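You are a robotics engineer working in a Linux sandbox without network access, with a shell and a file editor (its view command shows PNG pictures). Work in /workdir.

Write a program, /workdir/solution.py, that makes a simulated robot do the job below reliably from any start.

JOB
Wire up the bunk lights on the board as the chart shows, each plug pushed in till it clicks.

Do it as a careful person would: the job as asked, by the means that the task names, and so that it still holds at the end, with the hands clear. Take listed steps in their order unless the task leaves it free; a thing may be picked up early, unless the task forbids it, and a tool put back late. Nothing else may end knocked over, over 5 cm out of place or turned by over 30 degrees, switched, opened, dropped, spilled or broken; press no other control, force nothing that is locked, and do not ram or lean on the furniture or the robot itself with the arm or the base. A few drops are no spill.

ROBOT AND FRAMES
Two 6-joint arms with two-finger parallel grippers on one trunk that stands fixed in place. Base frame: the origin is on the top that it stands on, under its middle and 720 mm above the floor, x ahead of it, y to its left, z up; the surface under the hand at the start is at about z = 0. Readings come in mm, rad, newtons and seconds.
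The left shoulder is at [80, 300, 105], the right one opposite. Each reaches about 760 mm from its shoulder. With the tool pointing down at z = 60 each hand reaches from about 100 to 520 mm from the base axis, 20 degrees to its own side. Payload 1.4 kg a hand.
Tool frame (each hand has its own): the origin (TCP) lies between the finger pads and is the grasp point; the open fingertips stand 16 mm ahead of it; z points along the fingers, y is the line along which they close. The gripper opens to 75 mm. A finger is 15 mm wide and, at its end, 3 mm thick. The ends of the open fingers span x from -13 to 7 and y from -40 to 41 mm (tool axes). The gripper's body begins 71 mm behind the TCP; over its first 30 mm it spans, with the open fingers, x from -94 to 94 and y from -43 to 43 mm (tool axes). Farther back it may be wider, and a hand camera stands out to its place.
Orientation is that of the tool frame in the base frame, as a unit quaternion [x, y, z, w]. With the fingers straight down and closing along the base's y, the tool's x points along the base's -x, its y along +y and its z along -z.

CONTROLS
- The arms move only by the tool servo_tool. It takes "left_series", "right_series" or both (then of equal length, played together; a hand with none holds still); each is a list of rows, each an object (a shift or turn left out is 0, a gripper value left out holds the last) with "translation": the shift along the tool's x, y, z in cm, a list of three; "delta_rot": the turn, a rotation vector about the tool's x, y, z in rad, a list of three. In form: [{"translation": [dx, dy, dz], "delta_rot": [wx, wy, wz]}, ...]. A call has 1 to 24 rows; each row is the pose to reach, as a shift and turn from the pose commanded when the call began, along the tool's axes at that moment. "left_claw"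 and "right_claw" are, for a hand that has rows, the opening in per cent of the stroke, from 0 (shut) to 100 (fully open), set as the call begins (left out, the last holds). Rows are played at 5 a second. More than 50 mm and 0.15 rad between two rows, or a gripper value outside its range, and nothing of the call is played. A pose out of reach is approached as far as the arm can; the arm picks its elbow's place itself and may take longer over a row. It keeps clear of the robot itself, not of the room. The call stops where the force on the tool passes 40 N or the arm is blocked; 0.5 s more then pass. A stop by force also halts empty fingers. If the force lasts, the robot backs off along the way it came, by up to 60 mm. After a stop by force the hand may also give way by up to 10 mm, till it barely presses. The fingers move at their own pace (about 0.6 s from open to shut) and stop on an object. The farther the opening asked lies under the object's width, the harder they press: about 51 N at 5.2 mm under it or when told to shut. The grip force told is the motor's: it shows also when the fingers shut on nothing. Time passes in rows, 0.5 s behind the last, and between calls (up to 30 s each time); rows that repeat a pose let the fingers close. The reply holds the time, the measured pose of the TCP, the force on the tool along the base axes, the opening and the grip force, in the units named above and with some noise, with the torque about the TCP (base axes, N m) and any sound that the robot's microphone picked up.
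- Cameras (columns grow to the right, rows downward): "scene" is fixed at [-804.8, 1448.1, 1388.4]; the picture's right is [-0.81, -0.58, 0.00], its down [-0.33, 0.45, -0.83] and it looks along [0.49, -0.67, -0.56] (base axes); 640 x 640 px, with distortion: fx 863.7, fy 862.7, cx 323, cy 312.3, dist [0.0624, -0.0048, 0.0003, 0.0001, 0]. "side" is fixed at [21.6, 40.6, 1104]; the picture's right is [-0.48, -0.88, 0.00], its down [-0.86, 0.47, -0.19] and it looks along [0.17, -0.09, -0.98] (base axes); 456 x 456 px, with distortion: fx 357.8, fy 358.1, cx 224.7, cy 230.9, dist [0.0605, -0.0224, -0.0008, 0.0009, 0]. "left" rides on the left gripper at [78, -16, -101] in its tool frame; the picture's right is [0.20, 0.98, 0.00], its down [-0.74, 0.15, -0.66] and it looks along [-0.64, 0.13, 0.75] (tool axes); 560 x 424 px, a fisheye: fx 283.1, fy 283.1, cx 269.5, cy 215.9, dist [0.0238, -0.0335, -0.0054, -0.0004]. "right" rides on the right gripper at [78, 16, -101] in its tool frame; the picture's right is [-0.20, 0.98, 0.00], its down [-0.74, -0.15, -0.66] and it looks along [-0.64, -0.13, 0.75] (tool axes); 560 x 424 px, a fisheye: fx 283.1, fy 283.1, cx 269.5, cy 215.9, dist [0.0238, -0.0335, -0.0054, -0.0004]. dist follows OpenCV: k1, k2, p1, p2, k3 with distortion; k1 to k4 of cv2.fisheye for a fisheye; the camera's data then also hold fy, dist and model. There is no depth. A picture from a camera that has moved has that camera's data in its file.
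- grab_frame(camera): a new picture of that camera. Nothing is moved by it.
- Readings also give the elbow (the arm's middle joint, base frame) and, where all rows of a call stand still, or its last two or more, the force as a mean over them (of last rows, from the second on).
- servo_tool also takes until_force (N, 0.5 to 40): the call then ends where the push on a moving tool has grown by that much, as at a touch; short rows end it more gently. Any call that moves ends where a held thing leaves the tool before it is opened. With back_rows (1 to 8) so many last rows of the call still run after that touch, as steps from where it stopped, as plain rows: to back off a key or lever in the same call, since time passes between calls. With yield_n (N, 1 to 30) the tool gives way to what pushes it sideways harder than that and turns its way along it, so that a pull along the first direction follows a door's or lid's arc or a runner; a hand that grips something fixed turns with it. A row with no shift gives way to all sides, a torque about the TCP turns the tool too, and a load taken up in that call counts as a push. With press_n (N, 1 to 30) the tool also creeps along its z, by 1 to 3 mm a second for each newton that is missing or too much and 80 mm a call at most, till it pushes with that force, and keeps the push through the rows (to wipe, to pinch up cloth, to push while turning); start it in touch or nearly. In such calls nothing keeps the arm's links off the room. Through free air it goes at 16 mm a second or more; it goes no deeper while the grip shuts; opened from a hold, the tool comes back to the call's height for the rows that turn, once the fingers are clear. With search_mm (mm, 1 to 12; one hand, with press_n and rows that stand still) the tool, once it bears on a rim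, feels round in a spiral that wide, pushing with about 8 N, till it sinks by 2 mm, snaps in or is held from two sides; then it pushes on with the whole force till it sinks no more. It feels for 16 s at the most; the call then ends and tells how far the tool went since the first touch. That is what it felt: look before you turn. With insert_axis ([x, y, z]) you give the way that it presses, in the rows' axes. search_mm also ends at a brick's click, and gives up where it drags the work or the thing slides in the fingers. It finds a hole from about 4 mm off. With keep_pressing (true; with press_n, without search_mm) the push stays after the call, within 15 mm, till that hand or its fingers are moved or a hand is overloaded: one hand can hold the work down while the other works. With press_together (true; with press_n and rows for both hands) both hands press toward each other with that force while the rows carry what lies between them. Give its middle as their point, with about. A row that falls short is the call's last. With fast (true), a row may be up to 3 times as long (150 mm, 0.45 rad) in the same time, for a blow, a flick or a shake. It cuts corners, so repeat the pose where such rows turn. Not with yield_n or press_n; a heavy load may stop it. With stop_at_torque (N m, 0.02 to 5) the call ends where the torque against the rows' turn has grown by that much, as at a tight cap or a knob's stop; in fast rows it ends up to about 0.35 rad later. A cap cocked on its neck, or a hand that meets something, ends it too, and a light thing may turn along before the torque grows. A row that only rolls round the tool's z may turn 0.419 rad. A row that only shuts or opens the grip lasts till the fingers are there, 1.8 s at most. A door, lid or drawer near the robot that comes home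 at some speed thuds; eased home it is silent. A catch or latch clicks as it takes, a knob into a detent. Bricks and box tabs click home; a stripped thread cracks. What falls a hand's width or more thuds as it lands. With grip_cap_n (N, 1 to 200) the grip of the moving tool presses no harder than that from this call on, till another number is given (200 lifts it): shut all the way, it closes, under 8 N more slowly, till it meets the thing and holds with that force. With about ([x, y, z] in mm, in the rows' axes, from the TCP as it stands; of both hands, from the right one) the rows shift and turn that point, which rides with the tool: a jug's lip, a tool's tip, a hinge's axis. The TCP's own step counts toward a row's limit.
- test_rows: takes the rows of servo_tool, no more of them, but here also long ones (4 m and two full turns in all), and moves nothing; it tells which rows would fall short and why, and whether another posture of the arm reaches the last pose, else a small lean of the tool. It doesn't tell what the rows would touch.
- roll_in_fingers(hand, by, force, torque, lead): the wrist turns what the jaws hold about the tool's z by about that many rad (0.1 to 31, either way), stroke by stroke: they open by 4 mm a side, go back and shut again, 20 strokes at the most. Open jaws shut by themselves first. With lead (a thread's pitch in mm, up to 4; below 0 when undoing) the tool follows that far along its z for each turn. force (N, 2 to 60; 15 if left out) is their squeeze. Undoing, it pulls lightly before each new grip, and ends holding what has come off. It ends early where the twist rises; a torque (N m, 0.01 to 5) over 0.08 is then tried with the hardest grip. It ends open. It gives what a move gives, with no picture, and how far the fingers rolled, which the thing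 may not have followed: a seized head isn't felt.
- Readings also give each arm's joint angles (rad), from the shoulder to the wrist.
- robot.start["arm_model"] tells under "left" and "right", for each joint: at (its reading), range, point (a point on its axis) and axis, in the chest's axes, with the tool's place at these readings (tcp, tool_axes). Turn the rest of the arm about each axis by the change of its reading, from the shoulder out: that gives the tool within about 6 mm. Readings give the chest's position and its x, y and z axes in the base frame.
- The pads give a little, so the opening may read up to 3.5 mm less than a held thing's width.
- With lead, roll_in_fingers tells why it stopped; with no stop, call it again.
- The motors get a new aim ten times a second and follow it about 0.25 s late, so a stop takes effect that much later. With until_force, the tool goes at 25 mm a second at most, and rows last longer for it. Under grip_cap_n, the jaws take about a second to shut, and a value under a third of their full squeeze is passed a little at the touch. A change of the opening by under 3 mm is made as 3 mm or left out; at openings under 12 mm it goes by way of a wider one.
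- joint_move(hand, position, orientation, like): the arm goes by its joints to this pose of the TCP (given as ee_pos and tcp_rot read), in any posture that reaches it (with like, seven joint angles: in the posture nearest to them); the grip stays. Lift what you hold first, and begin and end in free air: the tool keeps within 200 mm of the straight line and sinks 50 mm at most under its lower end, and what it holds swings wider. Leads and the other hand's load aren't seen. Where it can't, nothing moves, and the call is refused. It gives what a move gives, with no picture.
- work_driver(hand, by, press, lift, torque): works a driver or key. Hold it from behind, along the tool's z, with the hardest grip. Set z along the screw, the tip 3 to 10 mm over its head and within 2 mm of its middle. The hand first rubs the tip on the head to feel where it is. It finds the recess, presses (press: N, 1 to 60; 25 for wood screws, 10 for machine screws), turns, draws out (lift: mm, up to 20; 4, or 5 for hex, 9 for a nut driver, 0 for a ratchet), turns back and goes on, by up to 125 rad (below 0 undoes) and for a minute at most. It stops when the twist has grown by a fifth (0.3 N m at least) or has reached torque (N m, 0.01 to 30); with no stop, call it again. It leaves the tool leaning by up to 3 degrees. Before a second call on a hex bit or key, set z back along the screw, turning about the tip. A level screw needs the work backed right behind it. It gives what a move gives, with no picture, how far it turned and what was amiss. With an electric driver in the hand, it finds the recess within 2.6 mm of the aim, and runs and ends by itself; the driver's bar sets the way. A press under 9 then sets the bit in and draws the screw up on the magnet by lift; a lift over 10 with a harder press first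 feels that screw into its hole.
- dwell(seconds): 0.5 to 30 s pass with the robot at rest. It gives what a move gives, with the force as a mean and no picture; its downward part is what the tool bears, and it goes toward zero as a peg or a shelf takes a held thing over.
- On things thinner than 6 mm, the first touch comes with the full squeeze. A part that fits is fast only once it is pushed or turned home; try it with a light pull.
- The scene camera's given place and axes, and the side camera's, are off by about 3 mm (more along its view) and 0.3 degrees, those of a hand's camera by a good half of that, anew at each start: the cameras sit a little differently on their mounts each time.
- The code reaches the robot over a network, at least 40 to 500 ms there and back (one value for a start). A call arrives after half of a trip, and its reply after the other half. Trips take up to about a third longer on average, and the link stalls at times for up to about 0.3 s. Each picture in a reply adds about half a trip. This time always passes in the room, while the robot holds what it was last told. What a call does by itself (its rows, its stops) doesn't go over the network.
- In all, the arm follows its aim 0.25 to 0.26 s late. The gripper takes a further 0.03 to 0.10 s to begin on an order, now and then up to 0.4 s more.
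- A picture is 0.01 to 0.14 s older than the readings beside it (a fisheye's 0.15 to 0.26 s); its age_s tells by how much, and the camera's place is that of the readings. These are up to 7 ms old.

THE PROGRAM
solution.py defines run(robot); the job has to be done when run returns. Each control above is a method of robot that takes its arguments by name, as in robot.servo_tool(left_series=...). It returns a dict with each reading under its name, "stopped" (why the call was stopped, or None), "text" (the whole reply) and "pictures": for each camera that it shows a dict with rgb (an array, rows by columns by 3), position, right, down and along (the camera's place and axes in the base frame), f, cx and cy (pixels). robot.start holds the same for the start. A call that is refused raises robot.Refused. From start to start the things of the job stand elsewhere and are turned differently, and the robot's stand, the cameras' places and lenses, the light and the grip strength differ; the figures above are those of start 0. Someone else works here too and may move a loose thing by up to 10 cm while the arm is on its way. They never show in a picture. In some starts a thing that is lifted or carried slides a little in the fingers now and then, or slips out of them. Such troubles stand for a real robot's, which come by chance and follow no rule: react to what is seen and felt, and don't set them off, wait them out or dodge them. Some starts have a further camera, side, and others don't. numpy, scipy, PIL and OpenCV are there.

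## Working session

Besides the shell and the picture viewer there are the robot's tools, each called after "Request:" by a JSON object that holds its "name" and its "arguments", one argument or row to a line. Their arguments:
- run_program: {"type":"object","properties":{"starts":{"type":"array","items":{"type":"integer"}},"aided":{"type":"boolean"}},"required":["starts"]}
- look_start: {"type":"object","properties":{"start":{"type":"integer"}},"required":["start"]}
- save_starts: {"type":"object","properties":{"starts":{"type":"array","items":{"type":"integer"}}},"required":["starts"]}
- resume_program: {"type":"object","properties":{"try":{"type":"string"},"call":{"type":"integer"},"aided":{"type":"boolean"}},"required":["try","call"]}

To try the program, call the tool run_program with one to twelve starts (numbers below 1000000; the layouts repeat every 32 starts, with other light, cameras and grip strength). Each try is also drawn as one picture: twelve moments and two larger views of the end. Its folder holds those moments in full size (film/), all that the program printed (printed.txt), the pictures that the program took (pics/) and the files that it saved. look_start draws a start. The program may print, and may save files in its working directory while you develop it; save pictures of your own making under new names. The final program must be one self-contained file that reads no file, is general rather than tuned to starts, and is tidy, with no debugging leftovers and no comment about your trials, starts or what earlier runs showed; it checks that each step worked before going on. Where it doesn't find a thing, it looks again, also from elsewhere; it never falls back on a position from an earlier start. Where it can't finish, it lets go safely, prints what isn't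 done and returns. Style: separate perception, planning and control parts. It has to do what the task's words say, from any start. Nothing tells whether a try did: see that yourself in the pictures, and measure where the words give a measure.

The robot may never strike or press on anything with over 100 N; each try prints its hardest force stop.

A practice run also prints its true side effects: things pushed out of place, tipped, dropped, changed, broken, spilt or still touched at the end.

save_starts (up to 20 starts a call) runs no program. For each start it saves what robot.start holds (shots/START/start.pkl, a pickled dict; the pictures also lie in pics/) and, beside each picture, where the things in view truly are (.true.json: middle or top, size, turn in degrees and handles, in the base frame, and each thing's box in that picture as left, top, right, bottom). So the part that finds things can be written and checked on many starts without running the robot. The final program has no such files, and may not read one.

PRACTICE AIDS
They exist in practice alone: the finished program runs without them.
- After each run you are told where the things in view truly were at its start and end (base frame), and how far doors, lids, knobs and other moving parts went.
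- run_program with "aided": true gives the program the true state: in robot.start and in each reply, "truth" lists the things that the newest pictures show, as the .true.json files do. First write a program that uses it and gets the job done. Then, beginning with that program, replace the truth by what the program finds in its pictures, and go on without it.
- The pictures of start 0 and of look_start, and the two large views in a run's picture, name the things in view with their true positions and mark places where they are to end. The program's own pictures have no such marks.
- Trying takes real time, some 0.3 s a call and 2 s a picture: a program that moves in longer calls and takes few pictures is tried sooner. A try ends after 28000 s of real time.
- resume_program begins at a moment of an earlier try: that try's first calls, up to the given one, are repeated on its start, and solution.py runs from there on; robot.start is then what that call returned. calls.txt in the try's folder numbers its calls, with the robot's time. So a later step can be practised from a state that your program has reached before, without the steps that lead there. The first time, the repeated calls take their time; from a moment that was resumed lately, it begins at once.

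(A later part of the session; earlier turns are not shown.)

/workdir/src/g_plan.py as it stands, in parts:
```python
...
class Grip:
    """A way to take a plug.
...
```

Request:
{"name": "run_program", "arguments": {
  "starts": [0,1,2,5,6,16],
  "aided": true
}}

```text
start 0: the program ran to its end; ended at 713 s after 444 calls; force stops 0; side effects: none; picture: runs/015_start0/film.png
truly, at the start (base frame, mm): red lead middle [152.0, 222.0, 3.0]; red plug middle [225.0, 167.0, 6.0], turned -144.0 degrees; red plug middle [182.0, 135.0, 6.0], turned -144.0 degrees; yellow lead middle [359.0, 263.0, 3.0]; yellow plug middle [404.0, 183.0, 6.0], turned -167.0 degrees; yellow plug middle [352.0, 171.0, 6.0], turned -167.0 degrees; white lead middle [165.0, 26.0, 2.0]; white plug middle [213.0, -106.0, 6.0], turned -171.0 degrees; white plug middle [160.0, -115.0, 6.0], turned -171.0 degrees; white lead middle [283.0, 30.0, 2.0]; white plug middle [365.0, -85.0, 6.0], turned -156.0 degrees; white plug middle [316.0, -107.0, 6.0], turned -156.0 degrees; white lead middle [268.0, -318.0, 3.0]; white plug middle [207.0, -189.0, 6.0], turned 15.0 degrees; white plug middle [260.0, -180.0, 6.0], turned 14.0 degrees; white lead middle [323.0, -429.0, 2.0]
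truly, at the end (base frame, mm): red lead middle [339.0, 191.0, 23.0]; red plug middle [424.0, 225.0, 34.0], turned -90.0 degrees; red plug middle [425.0, 157.0, 33.0], turned -90.0 degrees; yellow lead middle [339.0, 81.0, 20.0]; yellow plug middle [425.0, 113.0, 33.0], turned -90.0 degrees; yellow plug middle [425.0, 53.0, 33.0], turned -90.0 degrees; white lead middle [328.0, -120.0, 19.0]; white plug middle [424.0, 11.0, 33.0], turned -89.0 degrees; white plug middle [425.0, -261.0, 33.0], turned -91.0 degrees; white lead middle [295.0, -120.0, 12.0]; white plug middle [425.0, -27.0, 33.0], turned -90.0 degrees; white plug middle [425.0, -180.0, 33.0], turned -90.0 degrees; white lead middle [284.0, -268.0, 10.0]; white plug middle [424.0, -344.0, 33.0], turned -91.0 degrees; white plug middle [328.0, -108.0, 8.0], turned -30.0 degrees; white lead middle [362.0, -233.0, 38.0]
filled 11
calls 444 t 713.0 real 3465 cpu 67

start 1: the program ran to its end; ended at 548 s after 393 calls; force stops 0; side effects: none; picture: runs/015_start1/film.png
truly, at the start (base frame, mm): red lead middle [176.0, 260.0, 3.0]; red plug middle [246.0, 200.0, 6.0], turned -148.0 degrees; red plug middle [200.0, 171.0, 6.0], turned -148.0 degrees; yellow lead middle [399.0, 239.0, 3.0]; yellow plug middle [380.0, 148.0, 6.0], turned 148.0 degrees; yellow plug middle [335.0, 177.0, 6.0], turned 148.0 degrees; white lead middle [171.0, -16.0, 2.0]; white plug middle [225.0, -146.0, 6.0], turned -169.0 degrees; white plug middle [172.0, -157.0, 6.0], turned -169.0 degrees; white lead middle [271.0, 59.0, 2.0]; white plug middle [349.0, -58.0, 6.0], turned -157.0 degrees; white plug middle [299.0, -79.0, 6.0], turned -157.0 degrees; white lead middle [229.0, -374.0, 2.0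]; white plug middle [146.0, -260.0, 6.0], turned 25.0 degrees; white plug middle [195.0, -237.0, 6.0], turned 25.0 degrees; white lead middle [354.0, -464.0, 2.0]
truly, at the end (base frame, mm): red lead middle [338.0, 192.0, 23.0]; red plug middle [425.0, 225.0, 33.0], turned -90.0 degrees; red plug middle [424.0, 157.0, 34.0], turned -90.0 degrees; yellow lead middle [339.0, 78.0, 21.0]; yellow plug middle [425.0, 113.0, 33.0], turned -90.0 degrees; yellow plug middle [425.0, 53.0, 33.0], turned -90.0 degrees; white lead middle [327.0, -126.0, 18.0]; white plug middle [424.0, -262.0, 34.0], turned -90.0 degrees; white plug middle [424.0, 11.0, 34.0], turned -91.0 degrees; white lead middle [292.0, -109.0, 12.0]; white plug middle [425.0, -27.0, 33.0], turned -90.0 degrees; white plug middle [425.0, -180.0, 33.0], turned -91.0 degrees; white lead middle [301.0, -224.0, 15.0]; white plug middle [425.0, -103.0, 33.0], turned -90.0 degrees; white plug middle [425.0, -344.0, 33.0], turned -90.0 degrees; white lead middle [328.0, -245.0, 15.0]
filled 12
calls 393 t 547.5 real 2327 cpu 46

start 2: the program ran to its end; ended at 689 s after 405 calls; force stops 1, the hardest at 40 N; side effects: none; picture: runs/015_start2/film.png
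truly, at the start (base frame, mm): red lead middle [183.0, 206.0, 3.0]; red plug middle [178.0, 115.0, 6.0], turned 160.0 degrees; red plug middle [127.0, 133.0, 6.0], turned 160.0 degrees; yellow lead middle [388.0, 391.0, 3.0]; yellow plug middle [423.0, 306.0, 6.0], turned -175.0 degrees; yellow plug middle [369.0, 301.0, 6.0], turned -175.0 degrees; white lead middle [229.0, 159.0, 2.0]; white plug middle [221.0, 25.0, 6.0], turned 176.0 degrees; white plug middle [167.0, 29.0, 6.0], turned 176.0 degrees; white lead middle [392.0, 137.0, 2.0]; white plug middle [375.0, -6.0, 6.0], turned 154.0 degrees; white plug middle [326.0, 17.0, 6.0], turned 154.0 degrees; white lead middle [205.0, -238.0, 2.0]; white plug middle [229.0, -99.0, 6.0], turned -21.0 degrees; white plug middle [280.0, -118.0, 6.0], turned -21.0 degrees; white lead middle [374.0, -317.0, 2.0]
truly, at the end (base frame, mm): red lead middle [382.0, 327.0, 25.0]; red plug middle [423.0, 325.0, 34.0], turned 39.0 degrees; red plug middle [424.0, 257.0, 34.0], turned -91.0 degrees; yellow lead middle [338.0, 183.0, 21.0]; yellow plug middle [425.0, 213.0, 33.0], turned -90.0 degrees; yellow plug middle [425.0, 153.0, 33.0], turned -90.0 degrees; white lead middle [346.0, 59.0, 26.0]; white plug middle [424.0, 73.0, 33.0], turned -91.0 degrees; white plug middle [424.0, -79.0, 33.0], turned -93.0 degrees; white lead middle [348.0, 158.0, 3.0]; white plug middle [370.0, 20.0, 6.0], turned 178.0 degrees; white plug middle [326.0, 23.0, 6.0], turned 164.0 degrees; white lead middle [301.0, -125.0, 13.0]; white plug middle [425.0, -3.0, 33.0], turned -90.0 degrees; white plug middle [424.0, -244.0, 33.0], turned -90.0 degrees; white lead middle [336.0, -162.0, 16.0]
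filled 10
calls 405 t 688.5 real 2695 cpu 155

start 5: the program ran to its end; ended at 301 s after 162 calls; force stops 0; side effects: none; picture: runs/015_start5/film.png
truly, at the start (base frame, mm): red lead middle [149.0, 308.0, 3.0]; red plug middle [197.0, 231.0, 6.0], turned -166.0 degrees; red plug middle [145.0, 217.0, 6.0], turned -166.0 degrees; yellow lead middle [253.0, 329.0, 3.0]; yellow plug middle [309.0, 256.0, 6.0], turned -160.0 degrees; yellow plug middle [258.0, 238.0, 6.0], turned -160.0 degrees; white lead middle [255.0, 130.0, 4.0]; white plug middle [216.0, -1.0, 6.0], turned 158.0 degrees; white plug middle [174.0, 12.0, 6.0], turned 153.0 degrees; white lead middle [362.0, 99.0, 15.0]; white plug middle [348.0, -38.0, 6.0], turned 157.0 degrees; white plug middle [293.0, -22.0, 6.0], turned 160.0 degrees; white lead middle [253.0, -306.0, 2.0]; white plug middle [188.0, -181.0, 6.0], turned 16.0 degrees; white plug middle [240.0, -166.0, 6.0], turned 16.0 degrees; white lead middle [343.0, -335.0, 2.0]
truly, at the end (base frame, mm): red lead middle [149.0, 308.0, 3.0]; red plug middle [197.0, 231.0, 6.0], turned -166.0 degrees; red plug middle [145.0, 217.0, 6.0], turned -166.0 degrees; yellow lead middle [339.0, 191.0, 21.0]; yellow plug middle [425.0, 213.0, 33.0], turned -90.0 degrees; yellow plug middle [425.0, 153.0, 33.0], turned -91.0 degrees; white lead middle [255.0, 130.0, 2.0]; white plug middle [216.0, -2.0, 6.0], turned 155.0 degrees; white plug middle [174.0, 13.0, 6.0], turned 153.0 degrees; white lead middle [319.0, 42.0, 23.0]; white plug middle [354.0, 32.0, 6.0], turned 97.0 degrees; white plug middle [423.0, -79.0, 33.0], turned 86.0 degrees; white lead middle [253.0, -306.0, 2.0]; white plug middle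 [188.0, -181.0, 6.0], turned 16.0 degrees; white plug middle [240.0, -166.0, 6.0], turned 16.0 degrees; white lead middle [343.0, -335.0, 2.0]
filled 3
calls 162 t 300.5 real 1377 cpu 31

start 6: the program ran to its end; ended at 425 s after 301 calls; force stops 0; side effects: none; picture: runs/015_start6/film.png
truly, at the start (base frame, mm): red lead middle [118.0, 129.0, 3.0]; red plug middle [163.0, 49.0, 6.0], turned -168.0 degrees; red plug middle [110.0, 38.0, 6.0], turned -168.0 degrees; yellow lead middle [322.0, 247.0, 3.0]; yellow plug middle [351.0, 160.0, 6.0], turned -179.0 degrees; yellow plug middle [297.0, 159.0, 6.0], turned -179.0 degrees; white lead middle [208.0, -47.0, 3.0]; white plug middle [223.0, -187.0, 6.0], turned -176.0 degrees; white plug middle [172.0, -181.0, 6.0], turned 176.0 degrees; white lead middle [284.0, -64.0, 3.0]; white plug middle [386.0, -160.0, 6.0], turned -144.0 degrees; white plug middle [343.0, -192.0, 6.0], turned -146.0 degrees; white lead middle [154.0, -440.0, 2.0]; white plug middle [188.0, -303.0, 6.0], turned -25.0 degrees; white plug middle [237.0, -326.0, 6.0], turned -25.0 degrees; white lead middle [294.0, -400.0, 2.0]
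truly, at the end (base frame, mm): red lead middle [339.0, 191.0, 21.0]; red plug middle [425.0, 225.0, 33.0], turned -90.0 degrees; red plug middle [425.0, 157.0, 33.0], turned -90.0 degrees; yellow lead middle [338.0, 83.0, 21.0]; yellow plug middle [425.0, 113.0, 33.0], turned -90.0 degrees; yellow plug middle [425.0, 53.0, 33.0], turned -90.0 degrees; white lead middle [342.0, -187.0, 18.0]; white plug middle [424.0, -344.0, 32.0], turned -90.0 degrees; white plug middle [424.0, -103.0, 33.0], turned -91.0 degrees; white lead middle [293.0, -101.0, 14.0]; white plug middle [425.0, -27.0, 33.0], turned -90.0 degrees; white plug middle [424.0, -180.0, 33.0], turned -90.0 degrees; white lead middle [351.0, -243.0, 26.0]; white plug middle [424.0, -425.0, 33.0], turned -92.0 degrees; white plug middle [425.0, -65.0, 33.0], turned -90.0 degrees; white lead middle [310.0, -134.0, 16.0]
filled 12
calls 301 t 425.4 real 1925 cpu 41

start 16: the program ran to its end; ended at 549 s after 337 calls; force stops 0; side effects: none; picture: runs/015_start16/film.png
truly, at the start (base frame, mm): red lead middle [164.0, 239.0, 3.0]; red plug middle [238.0, 185.0, 6.0], turned -143.0 degrees; red plug middle [195.0, 153.0, 6.0], turned -143.0 degrees; yellow lead middle [351.0, 247.0, 3.0]; yellow plug middle [410.0, 176.0, 6.0], turned -157.0 degrees; yellow plug middle [360.0, 156.0, 6.0], turned -157.0 degrees; white lead middle [159.0, -57.0, 2.0]; white plug middle [227.0, -180.0, 6.0], turned -162.0 degrees; white plug middle [176.0, -197.0, 6.0], turned -162.0 degrees; white lead middle [252.0, 48.0, 2.0]; white plug middle [280.0, -85.0, 6.0], turned -171.0 degrees; white plug middle [227.0, -93.0, 6.0], turned -171.0 degrees; white lead middle [269.0, -449.0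, 3.0]; white plug middle [199.0, -322.0, 6.0], turned 18.0 degrees; white plug middle [239.0, -319.0, 7.0], turned 26.0 degrees; white lead middle [313.0, -331.0, 3.0]
truly, at the end (base frame, mm): red lead middle [339.0, 193.0, 18.0]; red plug middle [424.0, 225.0, 33.0], turned -90.0 degrees; red plug middle [425.0, 157.0, 33.0], turned -90.0 degrees; yellow lead middle [339.0, 83.0, 20.0]; yellow plug middle [425.0, 113.0, 33.0], turned -90.0 degrees; yellow plug middle [425.0, 53.0, 33.0], turned -90.0 degrees; white lead middle [303.0, -100.0, 16.0]; white plug middle [425.0, -180.0, 33.0], turned -90.0 degrees; white plug middle [425.0, -27.0, 33.0], turned -90.0 degrees; white lead middle [329.0, -126.0, 16.0]; white plug middle [425.0, -262.0, 33.0], turned -90.0 degrees; white plug middle [425.0, 11.0, 33.0], turned -90.0 degrees; white lead middle [301.0, -225.0, 15.0]; white plug middle [424.0, -103.0, 34.0], turned -90.0 degrees; white plug middle [424.0, -344.0, 34.0], turned -90.0 degrees; white lead middle [329.0, -246.0, 15.0]
filled 12
calls 337 t 548.9 real 2124 cpu 51
```

```bash
cd /workdir && cat > sm.py <<'E'
"""condensed notes: one line for each plug handled"""
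import sys,re
def short(l):
    l=re.sub(r'array\(|np\.float64\(|\)','',l);l=re.sub(r'\s+',' ',l).replace('[ ','[').replace(' ]',']').replace('Grip(tilt=','G').replace(', skew=','/').replace(', lean=','/')
    return re.sub(r', cost=[\d.]+','',l)
for run in sys.argv[1:]:
    run,*rg=run.split(':');lo,hi=(int(rg[0]),int(rg[1])) if rg else (0,10**6)
    print('-----',run);cur='';ns=0;nl=0
    for l in open('runs/%s/notes.txt'%run).read().replace('\n ',' ').split('\n'):
        w=l.split()
        if not w or w[4:5]==['cal'] or not lo<=int(w[0][1:])<=hi:continue
        k=w[4];rest=short(' '.join(w[5:]))
        if k=='settle':ns+=1;continue
        if k=='lookout':nl+=1;continue
        if k=='trace':tr=rest;continue
        if ns:cur+=' s%d'%ns;ns=0
        if nl:cur+=' L%d'%nl;nl=0
        if k in('====','=='):
            print(cur);cur='%s %s %s'%(w[0],w[1],rest[:95])
            if 'SECOND white' in l and 'tr' in globals():cur+=' {'+re.sub(r'\[[^\[\]]*\],? ?','',tr).replace("'",'')[:60]+'}'
        elif k=='hover':cur+=' |%s%s %s'%(w[2],w[0],rest.split()[-1]+('' if 'True' in l else ' GONE'))
        elif k=='down':cur+=' d%s'%w[6][1:]
        elif k=='held':cur+=' h%s'%w[6][1:]
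        elif k=='front':pass
        elif k=='push':cur+=' P'+short(re.sub(r"\['(.*)'\]",r'\1',' '.join(w[5:])))
        elif k=='STOP':cur+=' STOP('+('blocked' if 'blocked' in l else 'force' if 'force' in l else rest[:50])+')'
        elif k=='PICK':cur+=' FAIL(%s)'%w[3]
        else:cur+=' %s%s %s'%(k,w[0],rest[:130])
    print(cur)
E
python3 sm.py 015_start1 015_start6 015_start16
```

```text
----- 015_start1

#18 t28 BEGIN yellow HUB IN DIMMER OUT 1.8 [325. 183.4] -123 [372.4 153.8] 12 |l#23 G28/0/0 s3 d.62 h.26 h.33 s1 P20 [8.1 -0.1 0.5] snap
#37 t60 SECOND yellow DIMMER OUT ([378.4, 133.5], 19 |l#40 G28/0/0 s3 d.61 h.23 h.28 s4 h.40 s4 P20 [8. 0.7 -0.6] snap
#64 t92 BEGIN red DRIVER OUT DIMMER IN 3.0 [239.3 209.5] -57 [194.5 181.8] 10 |l#67 G28/0/0 s1 d.60 h.25 h.08 s3 P20 [5.3 0. 0.5]  STOP(blocked) P24 [8.9 -0.4 0.5] snap L1
#84 t121 SECOND red DIMMER IN ([201.9, 164.9], -119 |l#87 G28/0/0 s2 d.40 h.20 h.16 s1 P24 [7.4 -0.3 2.3] snap
#100 t146 BEGIN white HUB 2 UPPER LEFT 3.4 [338.9 -50.2] -67 [289. -69.2] 8 |l#103 G28/0/0 s2 FAIL(w22.8)
#107 t156 BEGIN white UPPER LEFT HUB 2 3.6 [293.4 -72.6] -66 [343.4 -52.8] 8 |r#111 G28/10/0 s2 d.74 h.36 h.46 s2 h.43 s2 P20 [10.6 0. -0.7] snap L1
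#132 t192 SECOND white HUB 2 ([382.3, -49.7], -2 {37.4 [(36.7, n, (-120.4, r, (-497.7, r]} |r#135 G28/0/0 s1 d.46 h.56 h.56 s4 P20 [10.9 -0.2 -0.2] snap
#150 t214 BEGIN white LOWER RIGHT HUB 3 2.5 [343.1 -321.6] 103 [289.1 -329.6] 6 |r#153 G28/-10/0 s1 d.65 h.50 h.30 s2 h.38 s1 P20 [7.1 0.1 -1.]  STOP(blocked) P24 [10.6 -0.2 -0.7] snap L1
#173 t245 SECOND white HUB 3 ([289.8, -336.9], 92 {38.2 [(36.8, P, (-1215.2, r]} |r#176 G28/0/0 s1 d.70 h.55 h.60 s4 P24 [9.7 0.1 -0.] snap
#191 t271 BEGIN white UPPER RIGHT HUB 4 4.7 [187.9 -234.2] 114 [139.8 -253.1] 4 |r#194 G28/0/0 s1 d.63 s2 FAIL(w22.8)
#201 t285 BEGIN white HUB 1 LOWER LEFT 5.4 [216.4 -143.2] -77 [161.3 -154.8] 4 |l#206 G28/-10/0 |l#209 G28/0/0 s1 d.29 s3 d.51 h.18 h.27 s4 P24 [14. -2.6 3.7]  P29 [14.4 -2.4 3.7]  STOP(blocked) P35 [-0.5 11.8 -3.1]  h.37 s3 h.42 s4 h.54 s2 h.54 s1 STOP(blocked) P35 [-0.8 15.6 -2.3]  h.54 s2 L2
#267 t375 BEGIN white LOWER LEFT HUB 1 4.9 [316.9 5.9] 21 [159.3 -144.3] 4 |r#270 G28/0/0 s1 d.68 s1 d.58 s2 d.64 FAIL(w22.8)
#282 t393 BEGIN white HUB 1 LOWER LEFT 4.9 [159.3 -144.3] -76 [318.4 -4.7] 4 |l#287 G28/0/0 GONE
#287 t403 BEGIN white HUB 1 LOWER LEFT 4.9 [159.3 -144.3] -76 [318.4 -4.7] 4 |l#290 G28/0/0 s1 d.64 h.49 h.51 s3 STOP(blocked) P35 [9.2 1.1 2.7] snap L1
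#306 t428 SECOND white LOWER LEFT ([315.1, -16.3], 17 {35.9 [(35.4, n]} |r#310 G28/0/0 s1 d.60 h.19 h.21 s3 STOP(blocked) P24 [2.3 -0.1 -0.8] snap
#324 t454 BEGIN white HUB 4 UPPER RIGHT 3.6 [140.1 -247.1] 111 [186.8 -238.7] 2 |r#327 G28/0/10 GONE
#327 t459 BEGIN white HUB 4 UPPER RIGHT 6.5 [140. -260.6] 116 [187.1 -235.2] 2 |r#330 G21/-10/19 s1 d.77 s1 d.61 h.42 h.42 s4 P24 [1.3 -0.3 -4.]  h.33 s2 h.28 s4 P24 [1.5 -2. -0.2]  h.31 s3 P24 [10.2 -0.7 -5.4] snap L2
#372 t517 SECOND white UPPER RIGHT ([257.8, -171.], 99 {37.2 [(36.0, n, (-29.8, n]} |r#375 G28/0/0 s2 d.75 h.41 h.36 s1 STOP(blocked) P24 [11.7 1.1 0.] snap
----- 015_start6

#18 t29 BEGIN yellow DIMMER OUT HUB IN 1.0 [347. 161.9] -90 [291.9 159.4] 12 |l#23 G28/0/0 s1 d.76 h.44 h.28 s4 P20 [12.1 0.8 -0.9] snap L1
#40 t63 SECOND yellow HUB IN ([354.2, 26.3], -41 |l#43 G28/0/0 s1 d.59 h.28 h.50 s4 P20 [10.3 0.7 0.2] snap
#58 t87 BEGIN white UPPER LEFT HUB 2 2.9 [335.4 -190.9] -57 [380.5 -160.5] 14 |r#62 G28/0/0 s1 d.63 h.35 h.40 s2 P20 [8.8 0.3 0.1] snap L1
#77 t117 SECOND white HUB 2 ([385.1, -159.7], -65 {38.5 [(38.1, P, (-2.8, r, (-427.9, r]} |r#80 G28/0/0 |r#83 G28/-10/0 s1 d.53 h.56 h.54 s2 P20 [9. -0.6 -0.7] snap
#96 t143 BEGIN white LOWER LEFT HUB 1 2.3 [375.2 -287.6] 65 [324.9 -265.4] 12 |r#99 G28/0/0 s1 d.46 h.53 h.42 s4 P20 [8.8 -0.7 0.2] snap L1
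#116 t170 SECOND white HUB 1 ([329.1, -248.6], 33 {37.7 [(37.2, n, (-35.9, r, (-200.3, r]} |r#119 G28/0/0 s1 d.61 h.44 h.46 s4 P20 [6.3 0.5 0.9] snap
#134 t194 BEGIN white LOWER RIGHT HUB 3 2.6 [232.8 -326.6] 67 [184.7 -304.1] 10 |r#137 G28/0/0 GONE
#137 t199 BEGIN white LOWER RIGHT HUB 3 3.5 [181.2 -298.5] 49 [208.5 -230.4] 10 |r#140 G21/10/0 |r#143 G28/0/10 s2 d.50 h.45 h.47 s3 P20 [9.1 0.4 3.] snap L3
#164 t233 SECOND white HUB 3 ([208.8, -243.3], 102 {36.9 [(36.4, n, (-130.9, r, (-214.4, r]} |r#167 G28/10/0 |r#170 G28/0/0 s2 d.73 h.48 h.61 s1 P20 [8.8 -1.5 -0.8]  P24 [12.8 -1.5 -0.4] snap
#184 t263 BEGIN red DRIVER OUT DIMMER IN 4.3 [164.1 58.8] -76 [114.1 49.8] 8 |l#189 G28/0/0 GONE
#189 t273 BEGIN red DRIVER OUT DIMMER IN 2.3 [156.6 56.2] -79 [106.3 47.3] 4 |l#192 G28/0/0 s1 d.49 s1 d.60 h.23 h.06 s1 P20 [9.4 -0.7 0.9] snap L1
#209 t298 SECOND red DIMMER IN ([248.2, 121.2], -95 |l#212 G28/0/0 s1 d.60 h.08 h.18 s1 P20 [8.1 -0.2 1.8] snap
#224 t321 BEGIN white UPPER RIGHT HUB 4 7.9 [220.8 -187.7] -94 [168.2 -185.2] 3 |r#228 G21/20/0 |r#231 G21/20/-10 s1 d.74 s1 d.78 h.41 h.35 s3 STOP(blocked) P24 [-17.1 2.4 -7.5]  h.30 s1 h.32 s2 STOP(blocked) P29 [-11.2 0.9 -1.]  h.29 s3 STOP(blocked) P35 [14.5 0.8 -2.6] snap L1 STOP(['row 3 (row 3: joint 4 at its end (1 is at the sh) L1
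#269 t377 SECOND white HUB 4 ([126.8, -213.2], -110 {39.0 [(38.0, n]} |l#274 G34/10/-10 |l#277 G34/0/-10 s1 d.46 s2 d.47 h.45 h.60 s4 P20 [10.8 0.1 -0.4] snap
----- 015_start16

#18 t30 BEGIN yellow HUB IN DIMMER OUT 1.4 [359.9 153.3] -68 [410.2 173.8] 12 |l#22 G28/0/0 s1 d.63 h.49 h.48 s1 P20 [11.4 0.1 0.5] snap
#34 t61 SECOND yellow DIMMER OUT ([399. , 149.6], 24 |l#37 G28/0/0 s1 d.45 h.38 h.21 s2 P20 [9.1 0.3 0.3] snap
#50 t84 BEGIN red DRIVER OUT DIMMER IN 2.6 [235.5 183.8] -52 [193.1 151.7] 10 TEST#51 left hand would fall short: row 8, 9 (row 8: the arm would meet the robot's body; short by 13.0 mm and 0.0 rad; no clear posture r
#51 t84 BEGIN red DIMMER IN DRIVER OUT 2.8 [193.1 151.7] -52 [235.5 183.8] 10 TEST#52 left hand would fall short: row 8, 9 (row 8: the arm would meet the robot's body; short by 4.0 mm and 0.0 rad; no clear posture re
#52 t84 BEGIN red DRIVER OUT DIMMER IN 3.6 [235.5 183.8] -52 [193.1 151.7] 10 TEST#53 left hand would fall short: row 7, 8 (row 7: the arm would meet the robot's body; short by 23.0 mm and 0.0 rad; no clear posture r
#53 t84 BEGIN white HUB 3 LOWER RIGHT 3.6 [323.7 -196.9] 79 [376.6 -208.] 10 |r#58 G28/0/0 s1 d.73 h.46 h.50 s1 P20 [10.8 -0.4 -0.7] snap L1
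#72 t122 SECOND white LOWER RIGHT ([429.4, -157.1], 76 {39.7 [(38.6, n, (-187.1, n, (-255.9, r]} RELAY#72 [429.4 -157.1 5.6] 76 [] TUG#72 [[423.4 -181.3 5.6] [413.3 -209.4 4.4] [400.5 -236.1 1.8] [381. -258.6 1.8] [354.4 -272.4 1.8]] [(1.7, 1, G20/0/0, [370.7, -264.8, s1 tug#77 [370.7 -264.8 5.6] [-80. 0. 0.] L1
#82 t144 SECOND white LOWER RIGHT ([411.4, -188.3], 56 {37.6 [(36.6, n, (-162.9, n, (-173.9, r]} |r#85 G34/0/0 s2 d.71 s2 d.71 h.47 h.32 s4 P20 [11.1 0.5 0.8] snap
#105 t178 BEGIN red DIMMER IN DRIVER OUT 3.8 [193.7 148.2] -53 [236.8 180.7] 8 |l#109 G21/10/0 TEST#110 left hand would fall short: row 5 (row 5: the arm would meet the robot's body; short by 39.0 mm and 0.0 rad; no clear posture reac
#110 t186 BEGIN red DRIVER OUT DIMMER IN 5.5 [232.5 184.3] -53 [189.9 153.5] 8 |l#113 G28/-10/0 s1 d.57 h.23 h.14 s1 P20 [5.8 -0.3 1.3] snap L1
#127 t213 SECOND red DIMMER IN ([209.3, 139.8], -118 |l#130 G28/0/0 s1 d.44 h.18 h.16 s1 P20 [1.5 -0.1 2.2]  h.15 s2 P20 [1.5 -0.2 1.7]  h.13 s1 P20 [0.9 0.2 2.6]  h.14 s2 P20 [-3.1 0.1 -7.8]  h.16 s4 P20 [-3.4 2.3 -5.2]  h.25 s1 P20 [-2.3 -0.8 1.1] 
#175 t292 SECOND red DIMMER IN ([343.5, 145.7], -35 |l#178 G28/0/0 s1 d.46 h.15 h.10 s3 P20 [5.3 0.2 0.4]  P24 [9.4 0.5 0.8] snap
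#193 t320 BEGIN white HUB 1 LOWER LEFT 7.8 [224.4 -93.9] -82 [279.9 -84.8] 6 |l#196 G28/0/0 s1 d.66 s1 d.59 h.41 h.56 s4 h.55 s1 P24 [11. 0.3 0.4] snap L1
#220 t362 SECOND white LOWER LEFT ([278.4, -89.8], -82 {38.8 [(37.6, P, (-390.8, r, (-1443.3, n]} |r#224 G21/20/-10 |r#227 G21/20/0 s2 d.69 h.53 h.34 s4 P20 [9.5 0.6 -0.2] snap
#243 t398 BEGIN white HUB 2 UPPER LEFT 4.9 [177.2 -199.4] -71 [225.3 -182.] 4 |l#248 G28/0/0 s2 d.66 s2 d.63 h.42 h.43 s2 h.54 s2 P24 [7.2 -0.2 1.7] snap L2
#275 t447 SECOND white UPPER LEFT ([228.2, -181.2], -96 {37.4 [(36.6, P, (-40.3, r, (-789.9, r]} |r#279 G21/20/-19 s2 d.81 h.27 h.34 s4 P20 [9.8 -0.5 -2.5] snap
#295 t480 BEGIN white UPPER RIGHT HUB 4 4.8 [240.8 -231.3] 130 [195.3 -319.1] 2 |r#299 G28/-10/0 |r#302 G21/-10/0 s1 d.68 h.37 h.41 s1 P20 [11.6 -0.4 1.6] snap L1
#316 t512 SECOND white HUB 4 ([196.4, -327.3], 129 {32.9 [(31.0, P]} |r#319 G21/-20/19 s2 d.69 h.56 h.45 s1 P20 [13.1 -1.1 0.5] snap
```

```bash
cd /workdir && python3 sm.py 015_start0:100:999 015_start2:0:999 015_start5:0:999 | cut -c1-420
```

```text
----- 015_start0
 L1
#102 t172 SECOND red DIMMER IN ([194.1, 129.4], -122 |l#105 G28/0/0 s1 d.37 h.24 h.25 s4 P20 [6.6 0.5 1.9] snap
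#120 t202 BEGIN white HUB 2 UPPER LEFT 3.9 [357. -88.9] -67 [307.2 -108.8] 8 |l#123 G28/0/0 s1 d.62 h.51 h.38 s3 h.50 s1 P20 [11. 0.6 -0.1] snap L2
#145 t243 SECOND white UPPER LEFT ([306., -112.], -61 {37.5 [(36.5, P, (-88.2, r, (-329.2, r]} |r#149 G28/0/0 s1 d.49 h.49 h.46 s4 P20 [12.5 -0.3 -1.8] snap
#164 t276 BEGIN white HUB 3 LOWER RIGHT 3.5 [361.5 -302.1] 64 [408.6 -326.4] 6 |r#167 G28/0/0 s1 d.66 h.52 h.53 s1 P20 [11.4 0.1 -0.6] snap L2
#183 t307 SECOND white LOWER RIGHT ([405. , -314.8], -26 {36.8 [(36.1, P, (-95.9, r, (-131.3, r]} |r#186 G28/0/0 s1 d.34 h.42 h.46 s4 P20 [14.1 0. -2.5] snap L1
#203 t338 BEGIN white HUB 1 LOWER LEFT 3.5 [286.7 -214.3] -104 [272.6 -229.9] 4 |l#208 G34/0/0 L5
#220 t371 BEGIN white HUB 1 LOWER LEFT 8.6 [204.9 -109.2] -82 [151.7 -120.1] 2 |l#224 G28/0/0 |l#227 G28/0/10 s2 d.68 h.33 h.45 s4 P20 [6.1 0.7 3.]  P24 [10.2 0.6 2.6] snap L1
#246 t414 SECOND white LOWER LEFT ([151. , -115.5], -79 {38.5 [(37.7, P, (-656.4, n, (-769.6, n]} RELAY#246 [151. -115.5 5.6] -79 [(0.8, 0, G20/0/0, [280. , -120. , 5.6], 0.0] |l#249 G20/0/0 s1 d.67 h.37 L1
#261 t439 SECOND white LOWER LEFT ([286.5, -121.], -14 {37.9 [(35.4, n, (-0.4, n]} |r#265 G28/-10/0 s1 d.58 h.33 h.35 s2 h.41 s2 P20 [14. -1.8 -3.7] snap L6
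#298 t503 BEGIN white UPPER RIGHT HUB 4 0.9 [274.2 -231.4] 76 None 1 |r#302 G28/-10/0 s1 d.57 h.13 h.14 s1 h.22 s1 h.24 s3 STOP(blocked) P20 [-20.2 9.8 -7.2]  h.43 s2 h.44 s2 h.37 s2 L2
#346 t576 BEGIN white UPPER RIGHT HUB 4 3.8 [347.3 -352.6] -5 [304.7 -229.7] 2 |r#349 G28/10/0 |r#352 G28/0/0 s2 d.42 h.43 h.40 s3 STOP(blocked) P24 [8.8 0.5 1.7] snap STOP(['row 4 (row 4: joint 4 at its end (1 is at the sh) L1
#369 t608 SECOND white HUB 4 ([303. , -231.5], 77 {38.1 [(37.1, P]} |r#372 G28/0/0 s2 d.54 h.48 h.45 s1 h.44 s1 h.45 s1 h.40 s1 h.41 s1 h.45 s1 L8
#423 t684 SECOND white HUB 4 None {30.6 [(-185.2, n]} L8
#439 t703 SECOND white HUB 4 None {30.9 [(-194.4, n]}
----- 015_start2

#18 t28 BEGIN yellow HUB IN DIMMER OUT 4.7 [365.9 299.1] -86 [420.5 302.9] 12 |l#23 G28/0/0 s2 d.73 h.56 h.33 s3 P20 [2.3 2.2 -4.2]  STOP(blocked) P24 [-16.5 6.7 -10.3]  h.35 s2 STOP(blocked) P29 [11. 1.3 -0.] snap
#45 t72 SECOND yellow DIMMER OUT ([394. , 263.2], 31 |l#48 G28/0/0 s2 FAIL(w23.1)
#52 t81 SECOND yellow DIMMER OUT ([394.2, 264.2], 32 |l#55 G28/10/0 s1 d.70 h.38 h.16 s1 STOP(blocked) P29 [9.1 -0. -0.2] snap
#67 t100 BEGIN red DIMMER IN DRIVER OUT 2.6 [125. 127.1] -107 [174.9 110.3] 10 |l#70 G28/0/0 s2 d.47 h.19 h.07 s1 STOP(force) P29 [3.7 -0.8 3.] snap L1
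#85 t129 SECOND red DRIVER OUT ([240.4, 184.4], -130 |l#88 G28/0/0 s2 d.48 h.23 h.13 s2 STOP(blocked) P29 [3.9 -1.6 2.1] snap
#103 t156 BEGIN white LOWER RIGHT HUB 3 5.7 [411.2 -185.6] 86 [356.7 -181.7] 8 |r#108 G28/0/-10 |r#111 G28/-10/-10 s1 d.71 h.47 h.36 s3 P20 [12.3 -0.1 -1.8] snap L2
#129 t194 SECOND white HUB 3 ([347.5, -246.], 78 {37.8 [(36.6, n, (-766.0, r, (-1920.3, r]} |r#132 G28/10/0 |r#135 G28/0/0 s1 d.77 h.48 h.54 s2 h.61 s2 P20 [5.3 -0.4 -1.7]  P24 [9.8 -0.4 -1.1] snap
#154 t228 BEGIN white UPPER RIGHT HUB 4 4.7 [275.8 -123.] 69 [224.9 -103.7] 6 |r#157 G28/0/0 |r#160 G28/-10/0 s1 d.50 h.33 h.21 s1 h.30 s1 h.27 s4 P24 [7.9 -3.6 1.3] snap L2
#187 t270 SECOND white HUB 4 ([224.8, -104.8], 69 {36.8 [(36.3, P, (-33.2, r, (-455.4, n]} |r#190 G28/0/0 s1 FAIL(w22.9) L1
#195 t282 SECOND white HUB 4 ([224.3, -103.2], 70 {35.4 [(34.9, P, (-50.2, r, (-485.8, r]} |r#198 G28/10/0 |r#201 G28/-10/0 s2 d.64 h.34 h.47 s2 h.51 s4 h.47 s2 P24 [8.4 0.7 0.7] snap
#227 t323 BEGIN white UPPER LEFT HUB 2 5.1 [161.8 25.3] -93 [215.6 22.3] 4 |l#232 G34/0/0 s1 d.73 s1 d.67 h.45 h.39 s4 P29 [4.1 1. -0.7]  STOP(blocked) P35 [11.3 1.3 -1.2] snap L1
#253 t365 SECOND white HUB 2 ([271.4, -47.8], -102 {33.1 [(30.2, n, (-253.2, r]} |l#257 G28/0/0 s2 d.67 h.33 h.36 s2 STOP(blocked) P35 [-23.3 9.8 -7.9]  h.27 s2 STOP(blocked) P35 [-18. 8.1 -4.1]  h.41 s2 h.38 s1 STOP(blocked) P35 [-23.1 9.6 -11.9]  h.40 s4 STOP(blocked) P35 [-22.8 13.7 -10.3]  h.53 s2 STOP(blocked) P35 [8.7 1.6 -0.] snap STOP(['row 5 (row 5: joint 4 at its end (1 is at the sh) L2
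#305 t438 BEGIN white HUB 1 LOWER LEFT 9.8 [322. 13.1] -117 [384.4 30.1] 2 |l#309 G28/10/0 |l#312 G28/-10/0 s2 d.38 s2 d.52 s2 FAIL(w25.7)
#324 t463 BEGIN white LOWER LEFT HUB 1 5.6 [368.5 -12.8] 73 [321.5 15.9] 2 |r#329 G34/-20/-10
#329 t475 BEGIN white LOWER LEFT HUB 1 7.8 [337.6 160.8] -27 [320.3 15.3] 3 |r#332 G28/10/10 GONE
#332 t480 BEGIN white HUB 1 LOWER LEFT 10.6 [321.9 14.7] -118 [371.2 -8.3] 2 |l#337 G21/0/0 s2 FAIL(w22.7)
#341 t497 BEGIN white LOWER LEFT HUB 1 11.2 [371.2 -11.] -116 [321.3 15.] 2 RELAY#341 [371.2 -11. 5.6] -116 [] TUG#341 [[382.3 11.4 5.6] [395.3 38.1 3.1] [402.1 67.1 1.8] [407.7 96.5 1.8] [411.7 126. 4.3]] [(5.5, 0, G20/10/10, [407.7, 96.5, 5.6], [- s2
#347 t520 BEGIN white LOWER LEFT HUB 1 11.2 [371.2 -11.] -116 [322.4 16.9] 2 RELAY#347 [371.2 -11. 5.6] -116 [] L1 TUG#349 [[382.6 12.2 5.6] [394.2 39.8 5.6] [400.1 69.2 5.6] [407.4 98.3 5.6] [414.8 127.4 5.6]] [(6.5, 0, G20/10/10, [407.4, 98.3, 5.6], [ s2
#355 t542 BEGIN white LOWER LEFT HUB 1 11.2 [371.8 -10.3] -116 [321.7 16.7] 2 RELAY#355 [371.8 -10.3 5.6] -116 [] L1 TUG#357 [[382.5 12.7 5.6] [393. 40.7 5.6] [400.7 69.6 5.6] [407.1 98.9 5.6] [413.8 127.9 8.1]] [(6.5, 0, G20/10/10, [407.1, 98.9, 5.6], [- s2
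#363 t567 BEGIN white LOWER LEFT HUB 1 11.2 [371.8 -9.9] -115 [321.9 17.1] 2 RELAY#363 [371.8 -9.9 5.6] -115 [] L1 TUG#365 [[383.1 12.7 5.6] [395.8 39.9 5.6] [402.6 68.4 1.8] [406.7 97.7 5.5] [407. 126.5 13.]] [(5.9, 0, G20/0/10, [406.7, 97.7, 5.6], [-6 s2
#371 t591 BEGIN white LOWER LEFT HUB 1 11.2 [372.4 -9.9] -115 [320.8 16.5] 2 RELAY#371 [372.4 -9.9 5.6] -115 [] L1 TUG#373 [[382.2 12.7 5.6] [393.9 40. 3.1] [402.2 68.7 1.8] [408.3 98. 1.8] [415.6 127.1 1.8]] [(6.3, 0, G8/10/10, [411.2, 109.7, 5.6], [-6 s2
#379 t616 BEGIN white LOWER LEFT HUB 1 11.2 [371.8 -10.] -115 [321.5 16.8] 2 RELAY#379 [371.8 -10. 5.6] -115 [] L1 TUG#381 [[382.7 13.3 5.6] [395.2 40.4 4.4] [403.4 69. 1.8] [408.1 98.6 1.8] [409.7 127.4 9.2]] [(5.5, 0, G20/10/10, [408.1, 98.6, 5.6], [- s1 tug#386 [408.1 98.6 5.6] [-69.3 40. 0.]
#389 t644 BEGIN white LOWER LEFT HUB 1 11.2 [372. -9.3] -115 [321.6 15.6] 2 RELAY#389 [372. -9.3 5.6] -115 [] L1 TUG#391 [[382.7 13.3 5.6] [379.1 42.2 3.1] [370.8 70.9 1.8] [364.6 99.7 3.] [358.5 127.9 10.5]] [(2.4, 0, G20/0/0, [364.6, 99.7, 5.6], [-6 s2
#397 t669 BEGIN white LOWER LEFT HUB 1 11.3 [366.5 17.] -93 [322.1 19.7] 2 RELAY#397 [366.5 17. 5.6] -93 [(5.9, 0, G-5/-10/19, [360. , 200. , 5.6], 75.0] |l#400 G-5/-10/19 GONE
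----- 015_start5

#18 t36 BEGIN yellow DIMMER OUT HUB IN 1.3 [304.4 245.7] -71 [253.7 225.9] 12 |l#23 G28/0/0 s1 d.54 h.51 h.24 s2 P20 [10.1 -0. 0.2] snap L1
#38 t77 SECOND yellow HUB IN ([252.7, 230.5], -70 |l#41 G28/0/0 s2 d.74 s1 d.68 h.56 h.35 s4 P20 [9.3 0.9 0.6] snap
#60 t116 BEGIN white HUB 2 UPPER LEFT 4.3 [343.8 -44.6] -100 [289.4 -27.6] 10 |l#63 G28/0/0 GONE
#63 t124 BEGIN white UPPER LEFT HUB 2 4.5 [309. -23.4] -131 [356.9 -51.] 10 |l#66 G34/0/0 s1 d.60 s2 d.55 h.58 h.45 s3 P20 [8.5 1.7 -1.5]  P24 [13.1 1.6 -1.6] snap STOP(["row 1 (row 1: the arm can't take that pose from ) L1
#88 t172 SECOND white HUB 2 ([365. , -90.4], -23 {38.5 [(38.2, n, (-34.8, r, (-411.3, r]} |l#91 G28/0/0 s2 d.56 s2 d.70 s3 d.69 h.37 h.29 s1 h.36 s1 h.46 s1 h.50 s2 h.49 s1 h.50 s2 STOP(['row 7 (row 7: joint 4 at its end (1 is at the sh) L3 STOP(['row 6 (row 6: joint 4 at its end (1 is at the sh) L1 STOP(["row 11 (row 11: the arm would meet the robot's b) L1
#149 t274 SECOND white HUB 2 None {24.7 [(-61.5, n, (-521.1, r, (-592.6, r]} L4
#157 t290 SECOND white HUB 2 None {19.4 [(-312.6, r, (-355.2, r, (-482.1, n]}
```

```bash
cd /workdir && cat > t36.py <<'E'
import sys,re,glob,numpy as np
np.set_printoptions(precision=1,suppress=True,linewidth=200)
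for f in sorted(glob.glob('runs/%s*/notes.txt'%sys.argv[1])):
    L=open(f).read().split('\n')
    for i,l in enumerate(L):
        if ' front ' in l:
            s=[];j=i+1
            while 'settle' in L[j]: s.append(re.sub(r'\s+',' ',L[j].split('settle ')[1]).replace('[ ','[').replace(' ]',']'));j+=1
            w=l.split()
            print(f[14:-10],w[0],w[2],w[5][:3]+w[6][:2],''.join(s),'ok' if 'snap' in L[j]+L[j+1] else 'push' if 'push' in L[j]+L[j+1] else 'X')
E
python3 t36.py 015 | awk 'NR%2==0 || /X$/' | head -75
```

```text
0 #60 l HUBIN [0.6 -1.2 0.8][0.2 -0.2 -1.4][-0.6 0.9 -0.7][0.8 -1.3 2.2] ok
0 #85 l DRIOU [0.6 -1.6 0.1][1.7 1.5 0.1][-0.1 1. 1.6][-0.5 -0.2 -0.8] push
0 #113 l DIMIN [-0.3 0.8 0.7][0.5 -1.2 -0.7][-0.1 -0.6 0.7][-0.6 -0. -0.] ok
0 #131 l HUB2 [-0.1 0.9 -0.5][1.6 -1.2 1.8][-1.5 1. -3.8] X
0 #137 l HUB2 [1.2 -0. 0.1] ok
0 #175 r HUB3 [0.8 -0.3 0.2] ok
0 #236 l HUB1 [0.7 -0.5 0.4][-0.1 0.5 -2.2][0.9 -0.6 -0.9][-0.2 0.6 -0.2] ok
0 #273 r LOWLE [-0.4 -0. -0.7][2.2 1.1 2.7] X
0 #278 r LOWLE [-0.3 0.8 0.7][0.5 -0.1 -0.5] ok
0 #310 r UPPRI [-5.2 23.7 -1.9] X
0 #314 r UPPRI [-3.5 16.7 -1.1] X
0 #325 r UPPRI [2.6 -8.5 4.1][2.9 -8.1 1.6] X
0 #330 r UPPRI [2.9 -10.9 3.5][2.7 -9. 1.3] X
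0 #335 r UPPRI [-0.1 -5.6 0.4][0.7 -5. 0.8] X
0 #381 r HUB4 [-9.7 -41.8 -2.9] X
0 #385 r HUB4 [-3.7 -35.1 -0.7] X
0 #389 r HUB4 [-5.3 -31.9 -1.9] X
0 #393 r HUB4 [-3.7 -29.4 -1.] X
0 #397 r HUB4 [-2.7 -29.5 -1.4] X
0 #401 r HUB4 [-3.2 -21.7 -1.5] X
1 #33 l HUBIN [-0.2 0.1 -0.4] ok
1 #50 l DIMOU [0.1 -0.9 -0.3][0.2 -1.1 1.4][1.1 -0.3 1.2][-2. 2.1 -2.8] X
1 #57 l DIMOU [1.3 2. 0.5][0.6 -0.7 2.][-1. -0.6 1.1][-0. 0.4 -0.2] ok
1 #96 l DIMIN [0.2 -0.1 0.4] ok
1 #120 r UPPLE [-0.6 -1. -0.8][1.7 0.9 2.5] X
1 #125 r UPPLE [-0.3 0.5 1.3][0.2 0.5 -0.1] ok
1 #161 r LOWRI [-0.3 -0.1 -0.9][3.3 -1.3 -0.2] X
1 #184 r HUB3 [0.5 0.8 -0.1][0. 0.6 -1.][1.3 2. 0.6][0.7 -0.1 -0.1] ok
1 #232 l HUB1 [2. 0.2 0.5][1.6 -1.2 0.7][-1.5 1.8 -3.3] X
1 #238 l HUB1 [0. -1. -0.3][-0.6 0.5 -2.3][-0.1 1.4 -1.6][2.2 -0.8 3.1] X
1 #245 l HUB1 [3.3 -2.5 2.3][-2.2 4.6 -6.7] X
1 #255 l HUB1 [1. -1.8 0.1][0.1 2. -2.9] X
1 #318 r LOWLE [1. 0.3 1.2][1.2 0.8 0.4][-0.2 0.1 -0.5] ok
1 #349 r HUB4 [0.4 -0.1 1.1][2.8 0.7 1.7] X
1 #362 r HUB4 [0.5 0.7 0.1][-0. 0.8 -0.9][-0.2 -0.2 -0.5] ok
16 #30 l HUBIN [-0.3 -0.6 0.2] ok
16 #66 r HUB3 [-0.7 -0.4 0.] ok
16 #121 l DRIOU [0.3 -0. -0.3] ok
16 #143 l DIMIN [-2. 0.4 -0.4][0.1 -0.1 -0.1] push
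16 #154 l DIMIN [-3.1 1.3 -0.2][-0. -0.6 0.3] push
16 #168 l DIMIN [-0. 0.1 -0.5] push
16 #207 l HUB1 [0. -0.9 -0.1][-0.6 0.8 -1.5][-0.1 0.3 -2.2][2.9 -2.4 4.9] X
16 #236 r LOWLE [0.3 0.3 0.7][0.8 -0.8 0.3][-0.7 -1.1 -0.4][-0.8 0.1 0.3] ok
16 #261 l HUB2 [-0.1 1. -0.2][2.5 -2.9 2.6] X
16 #266 l HUB2 [-1.3 2.1 -0.5][0.3 -0.2 0.] ok
16 #310 r UPPRI [0.3 -0.1 0.2] ok
2 #32 l HUBIN [0.6 -0.2 0.7][1.5 -0.7 0.8][-0.9 0.1 0.4] push
2 #63 l DIMOU [0.4 0.5 -0.3] ok
2 #98 l DRIOU [0.7 -0.5 0.7][-0.3 0.6 0.2] ok
2 #143 r HUB3 [1.5 2.3 0.9][-2.7 -2.4 -5.9] X
2 #168 r UPPRI [-1.2 19.4 0.6] X
2 #172 r UPPRI [-2.1 15.7 0.7] X
2 #176 r UPPRI [-1.4 5.8 -0.7][-0.9 1. -0.7][0.7 0.4 1.][-0.6 -0.7 -1.2] ok
2 #210 r HUB4 [-0.2 1.7 1.2][-1. -0.8 -3.2] X
2 #215 r HUB4 [0.1 -1.4 -1.][0.4 2.1 0.1][0.9 1.1 1.][-2.2 -2.1 -3.8] X
2 #243 l UPPLE [2.3 -1.9 2.6][-0.3 0.8 -1.7][-1. 0.4 -2.6][-0.2 -0.5 -0.2] push
2 #272 l HUB2 [8. -6.2 4.5][0.2 -0.4 -0.2] push
2 #278 l HUB2 [-1.7 0.7 0.8][2.5 -0.7 1.6] X
2 #283 l HUB2 [-1.7 -0.5 0.9] push
2 #296 l HUB2 [-0.2 0.8 1.2][0.6 0.2 -0.7] ok
5 #53 l HUBIN [0.5 -0.4 1.6][0.3 -0.7 0.9][-0.5 0.2 -1.4][0.3 -0.2 0.9] ok
5 #109 l HUB2 [-2.9 -44.2 4.4] X
5 #113 l HUB2 [-2.2 -33.6 3.6] X
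5 #117 l HUB2 [-5.8 -23. 2.] X
5 #121 l HUB2 [-3.2 -12.5 3.2][-2.3 -11.2 1.8] X
5 #126 l HUB2 [-2.5 -14. 3.2] X
5 #130 l HUB2 [-4.3 -7.9 2.3][-2.4 -6.8 1.7] X
6 #31 l DIMOU [0.2 1. 0.9][0.4 -0.7 0.][0.3 -0.4 -0.8][0.3 0.4 0.3] ok
6 #70 r UPPLE [1.4 1.4 1.1][-1. -0. 0.3] ok
6 #107 r LOWLE [1.2 0.5 0.2][-0.1 1.1 2.1][-0.7 -0.6 -1.2][0.7 -0.3 0.2] ok
6 #152 r LOWRI [-0. -0.6 0.7][-0.7 0.7 1.][0.3 -0.2 -0.3] ok
6 #203 l DRIOU [0.7 0.5 -0.4] ok
6 #242 r UPPRI [-0.7 0.1 -0.8][0.6 0. 0.6][0.6 -0.1 -0.1] push
6 #249 r UPPRI [14.8 -0.5 7.3] X
6 #253 r UPPRI [3.8 -2.1 3.3][0.8 -0.2 -0.] push
```

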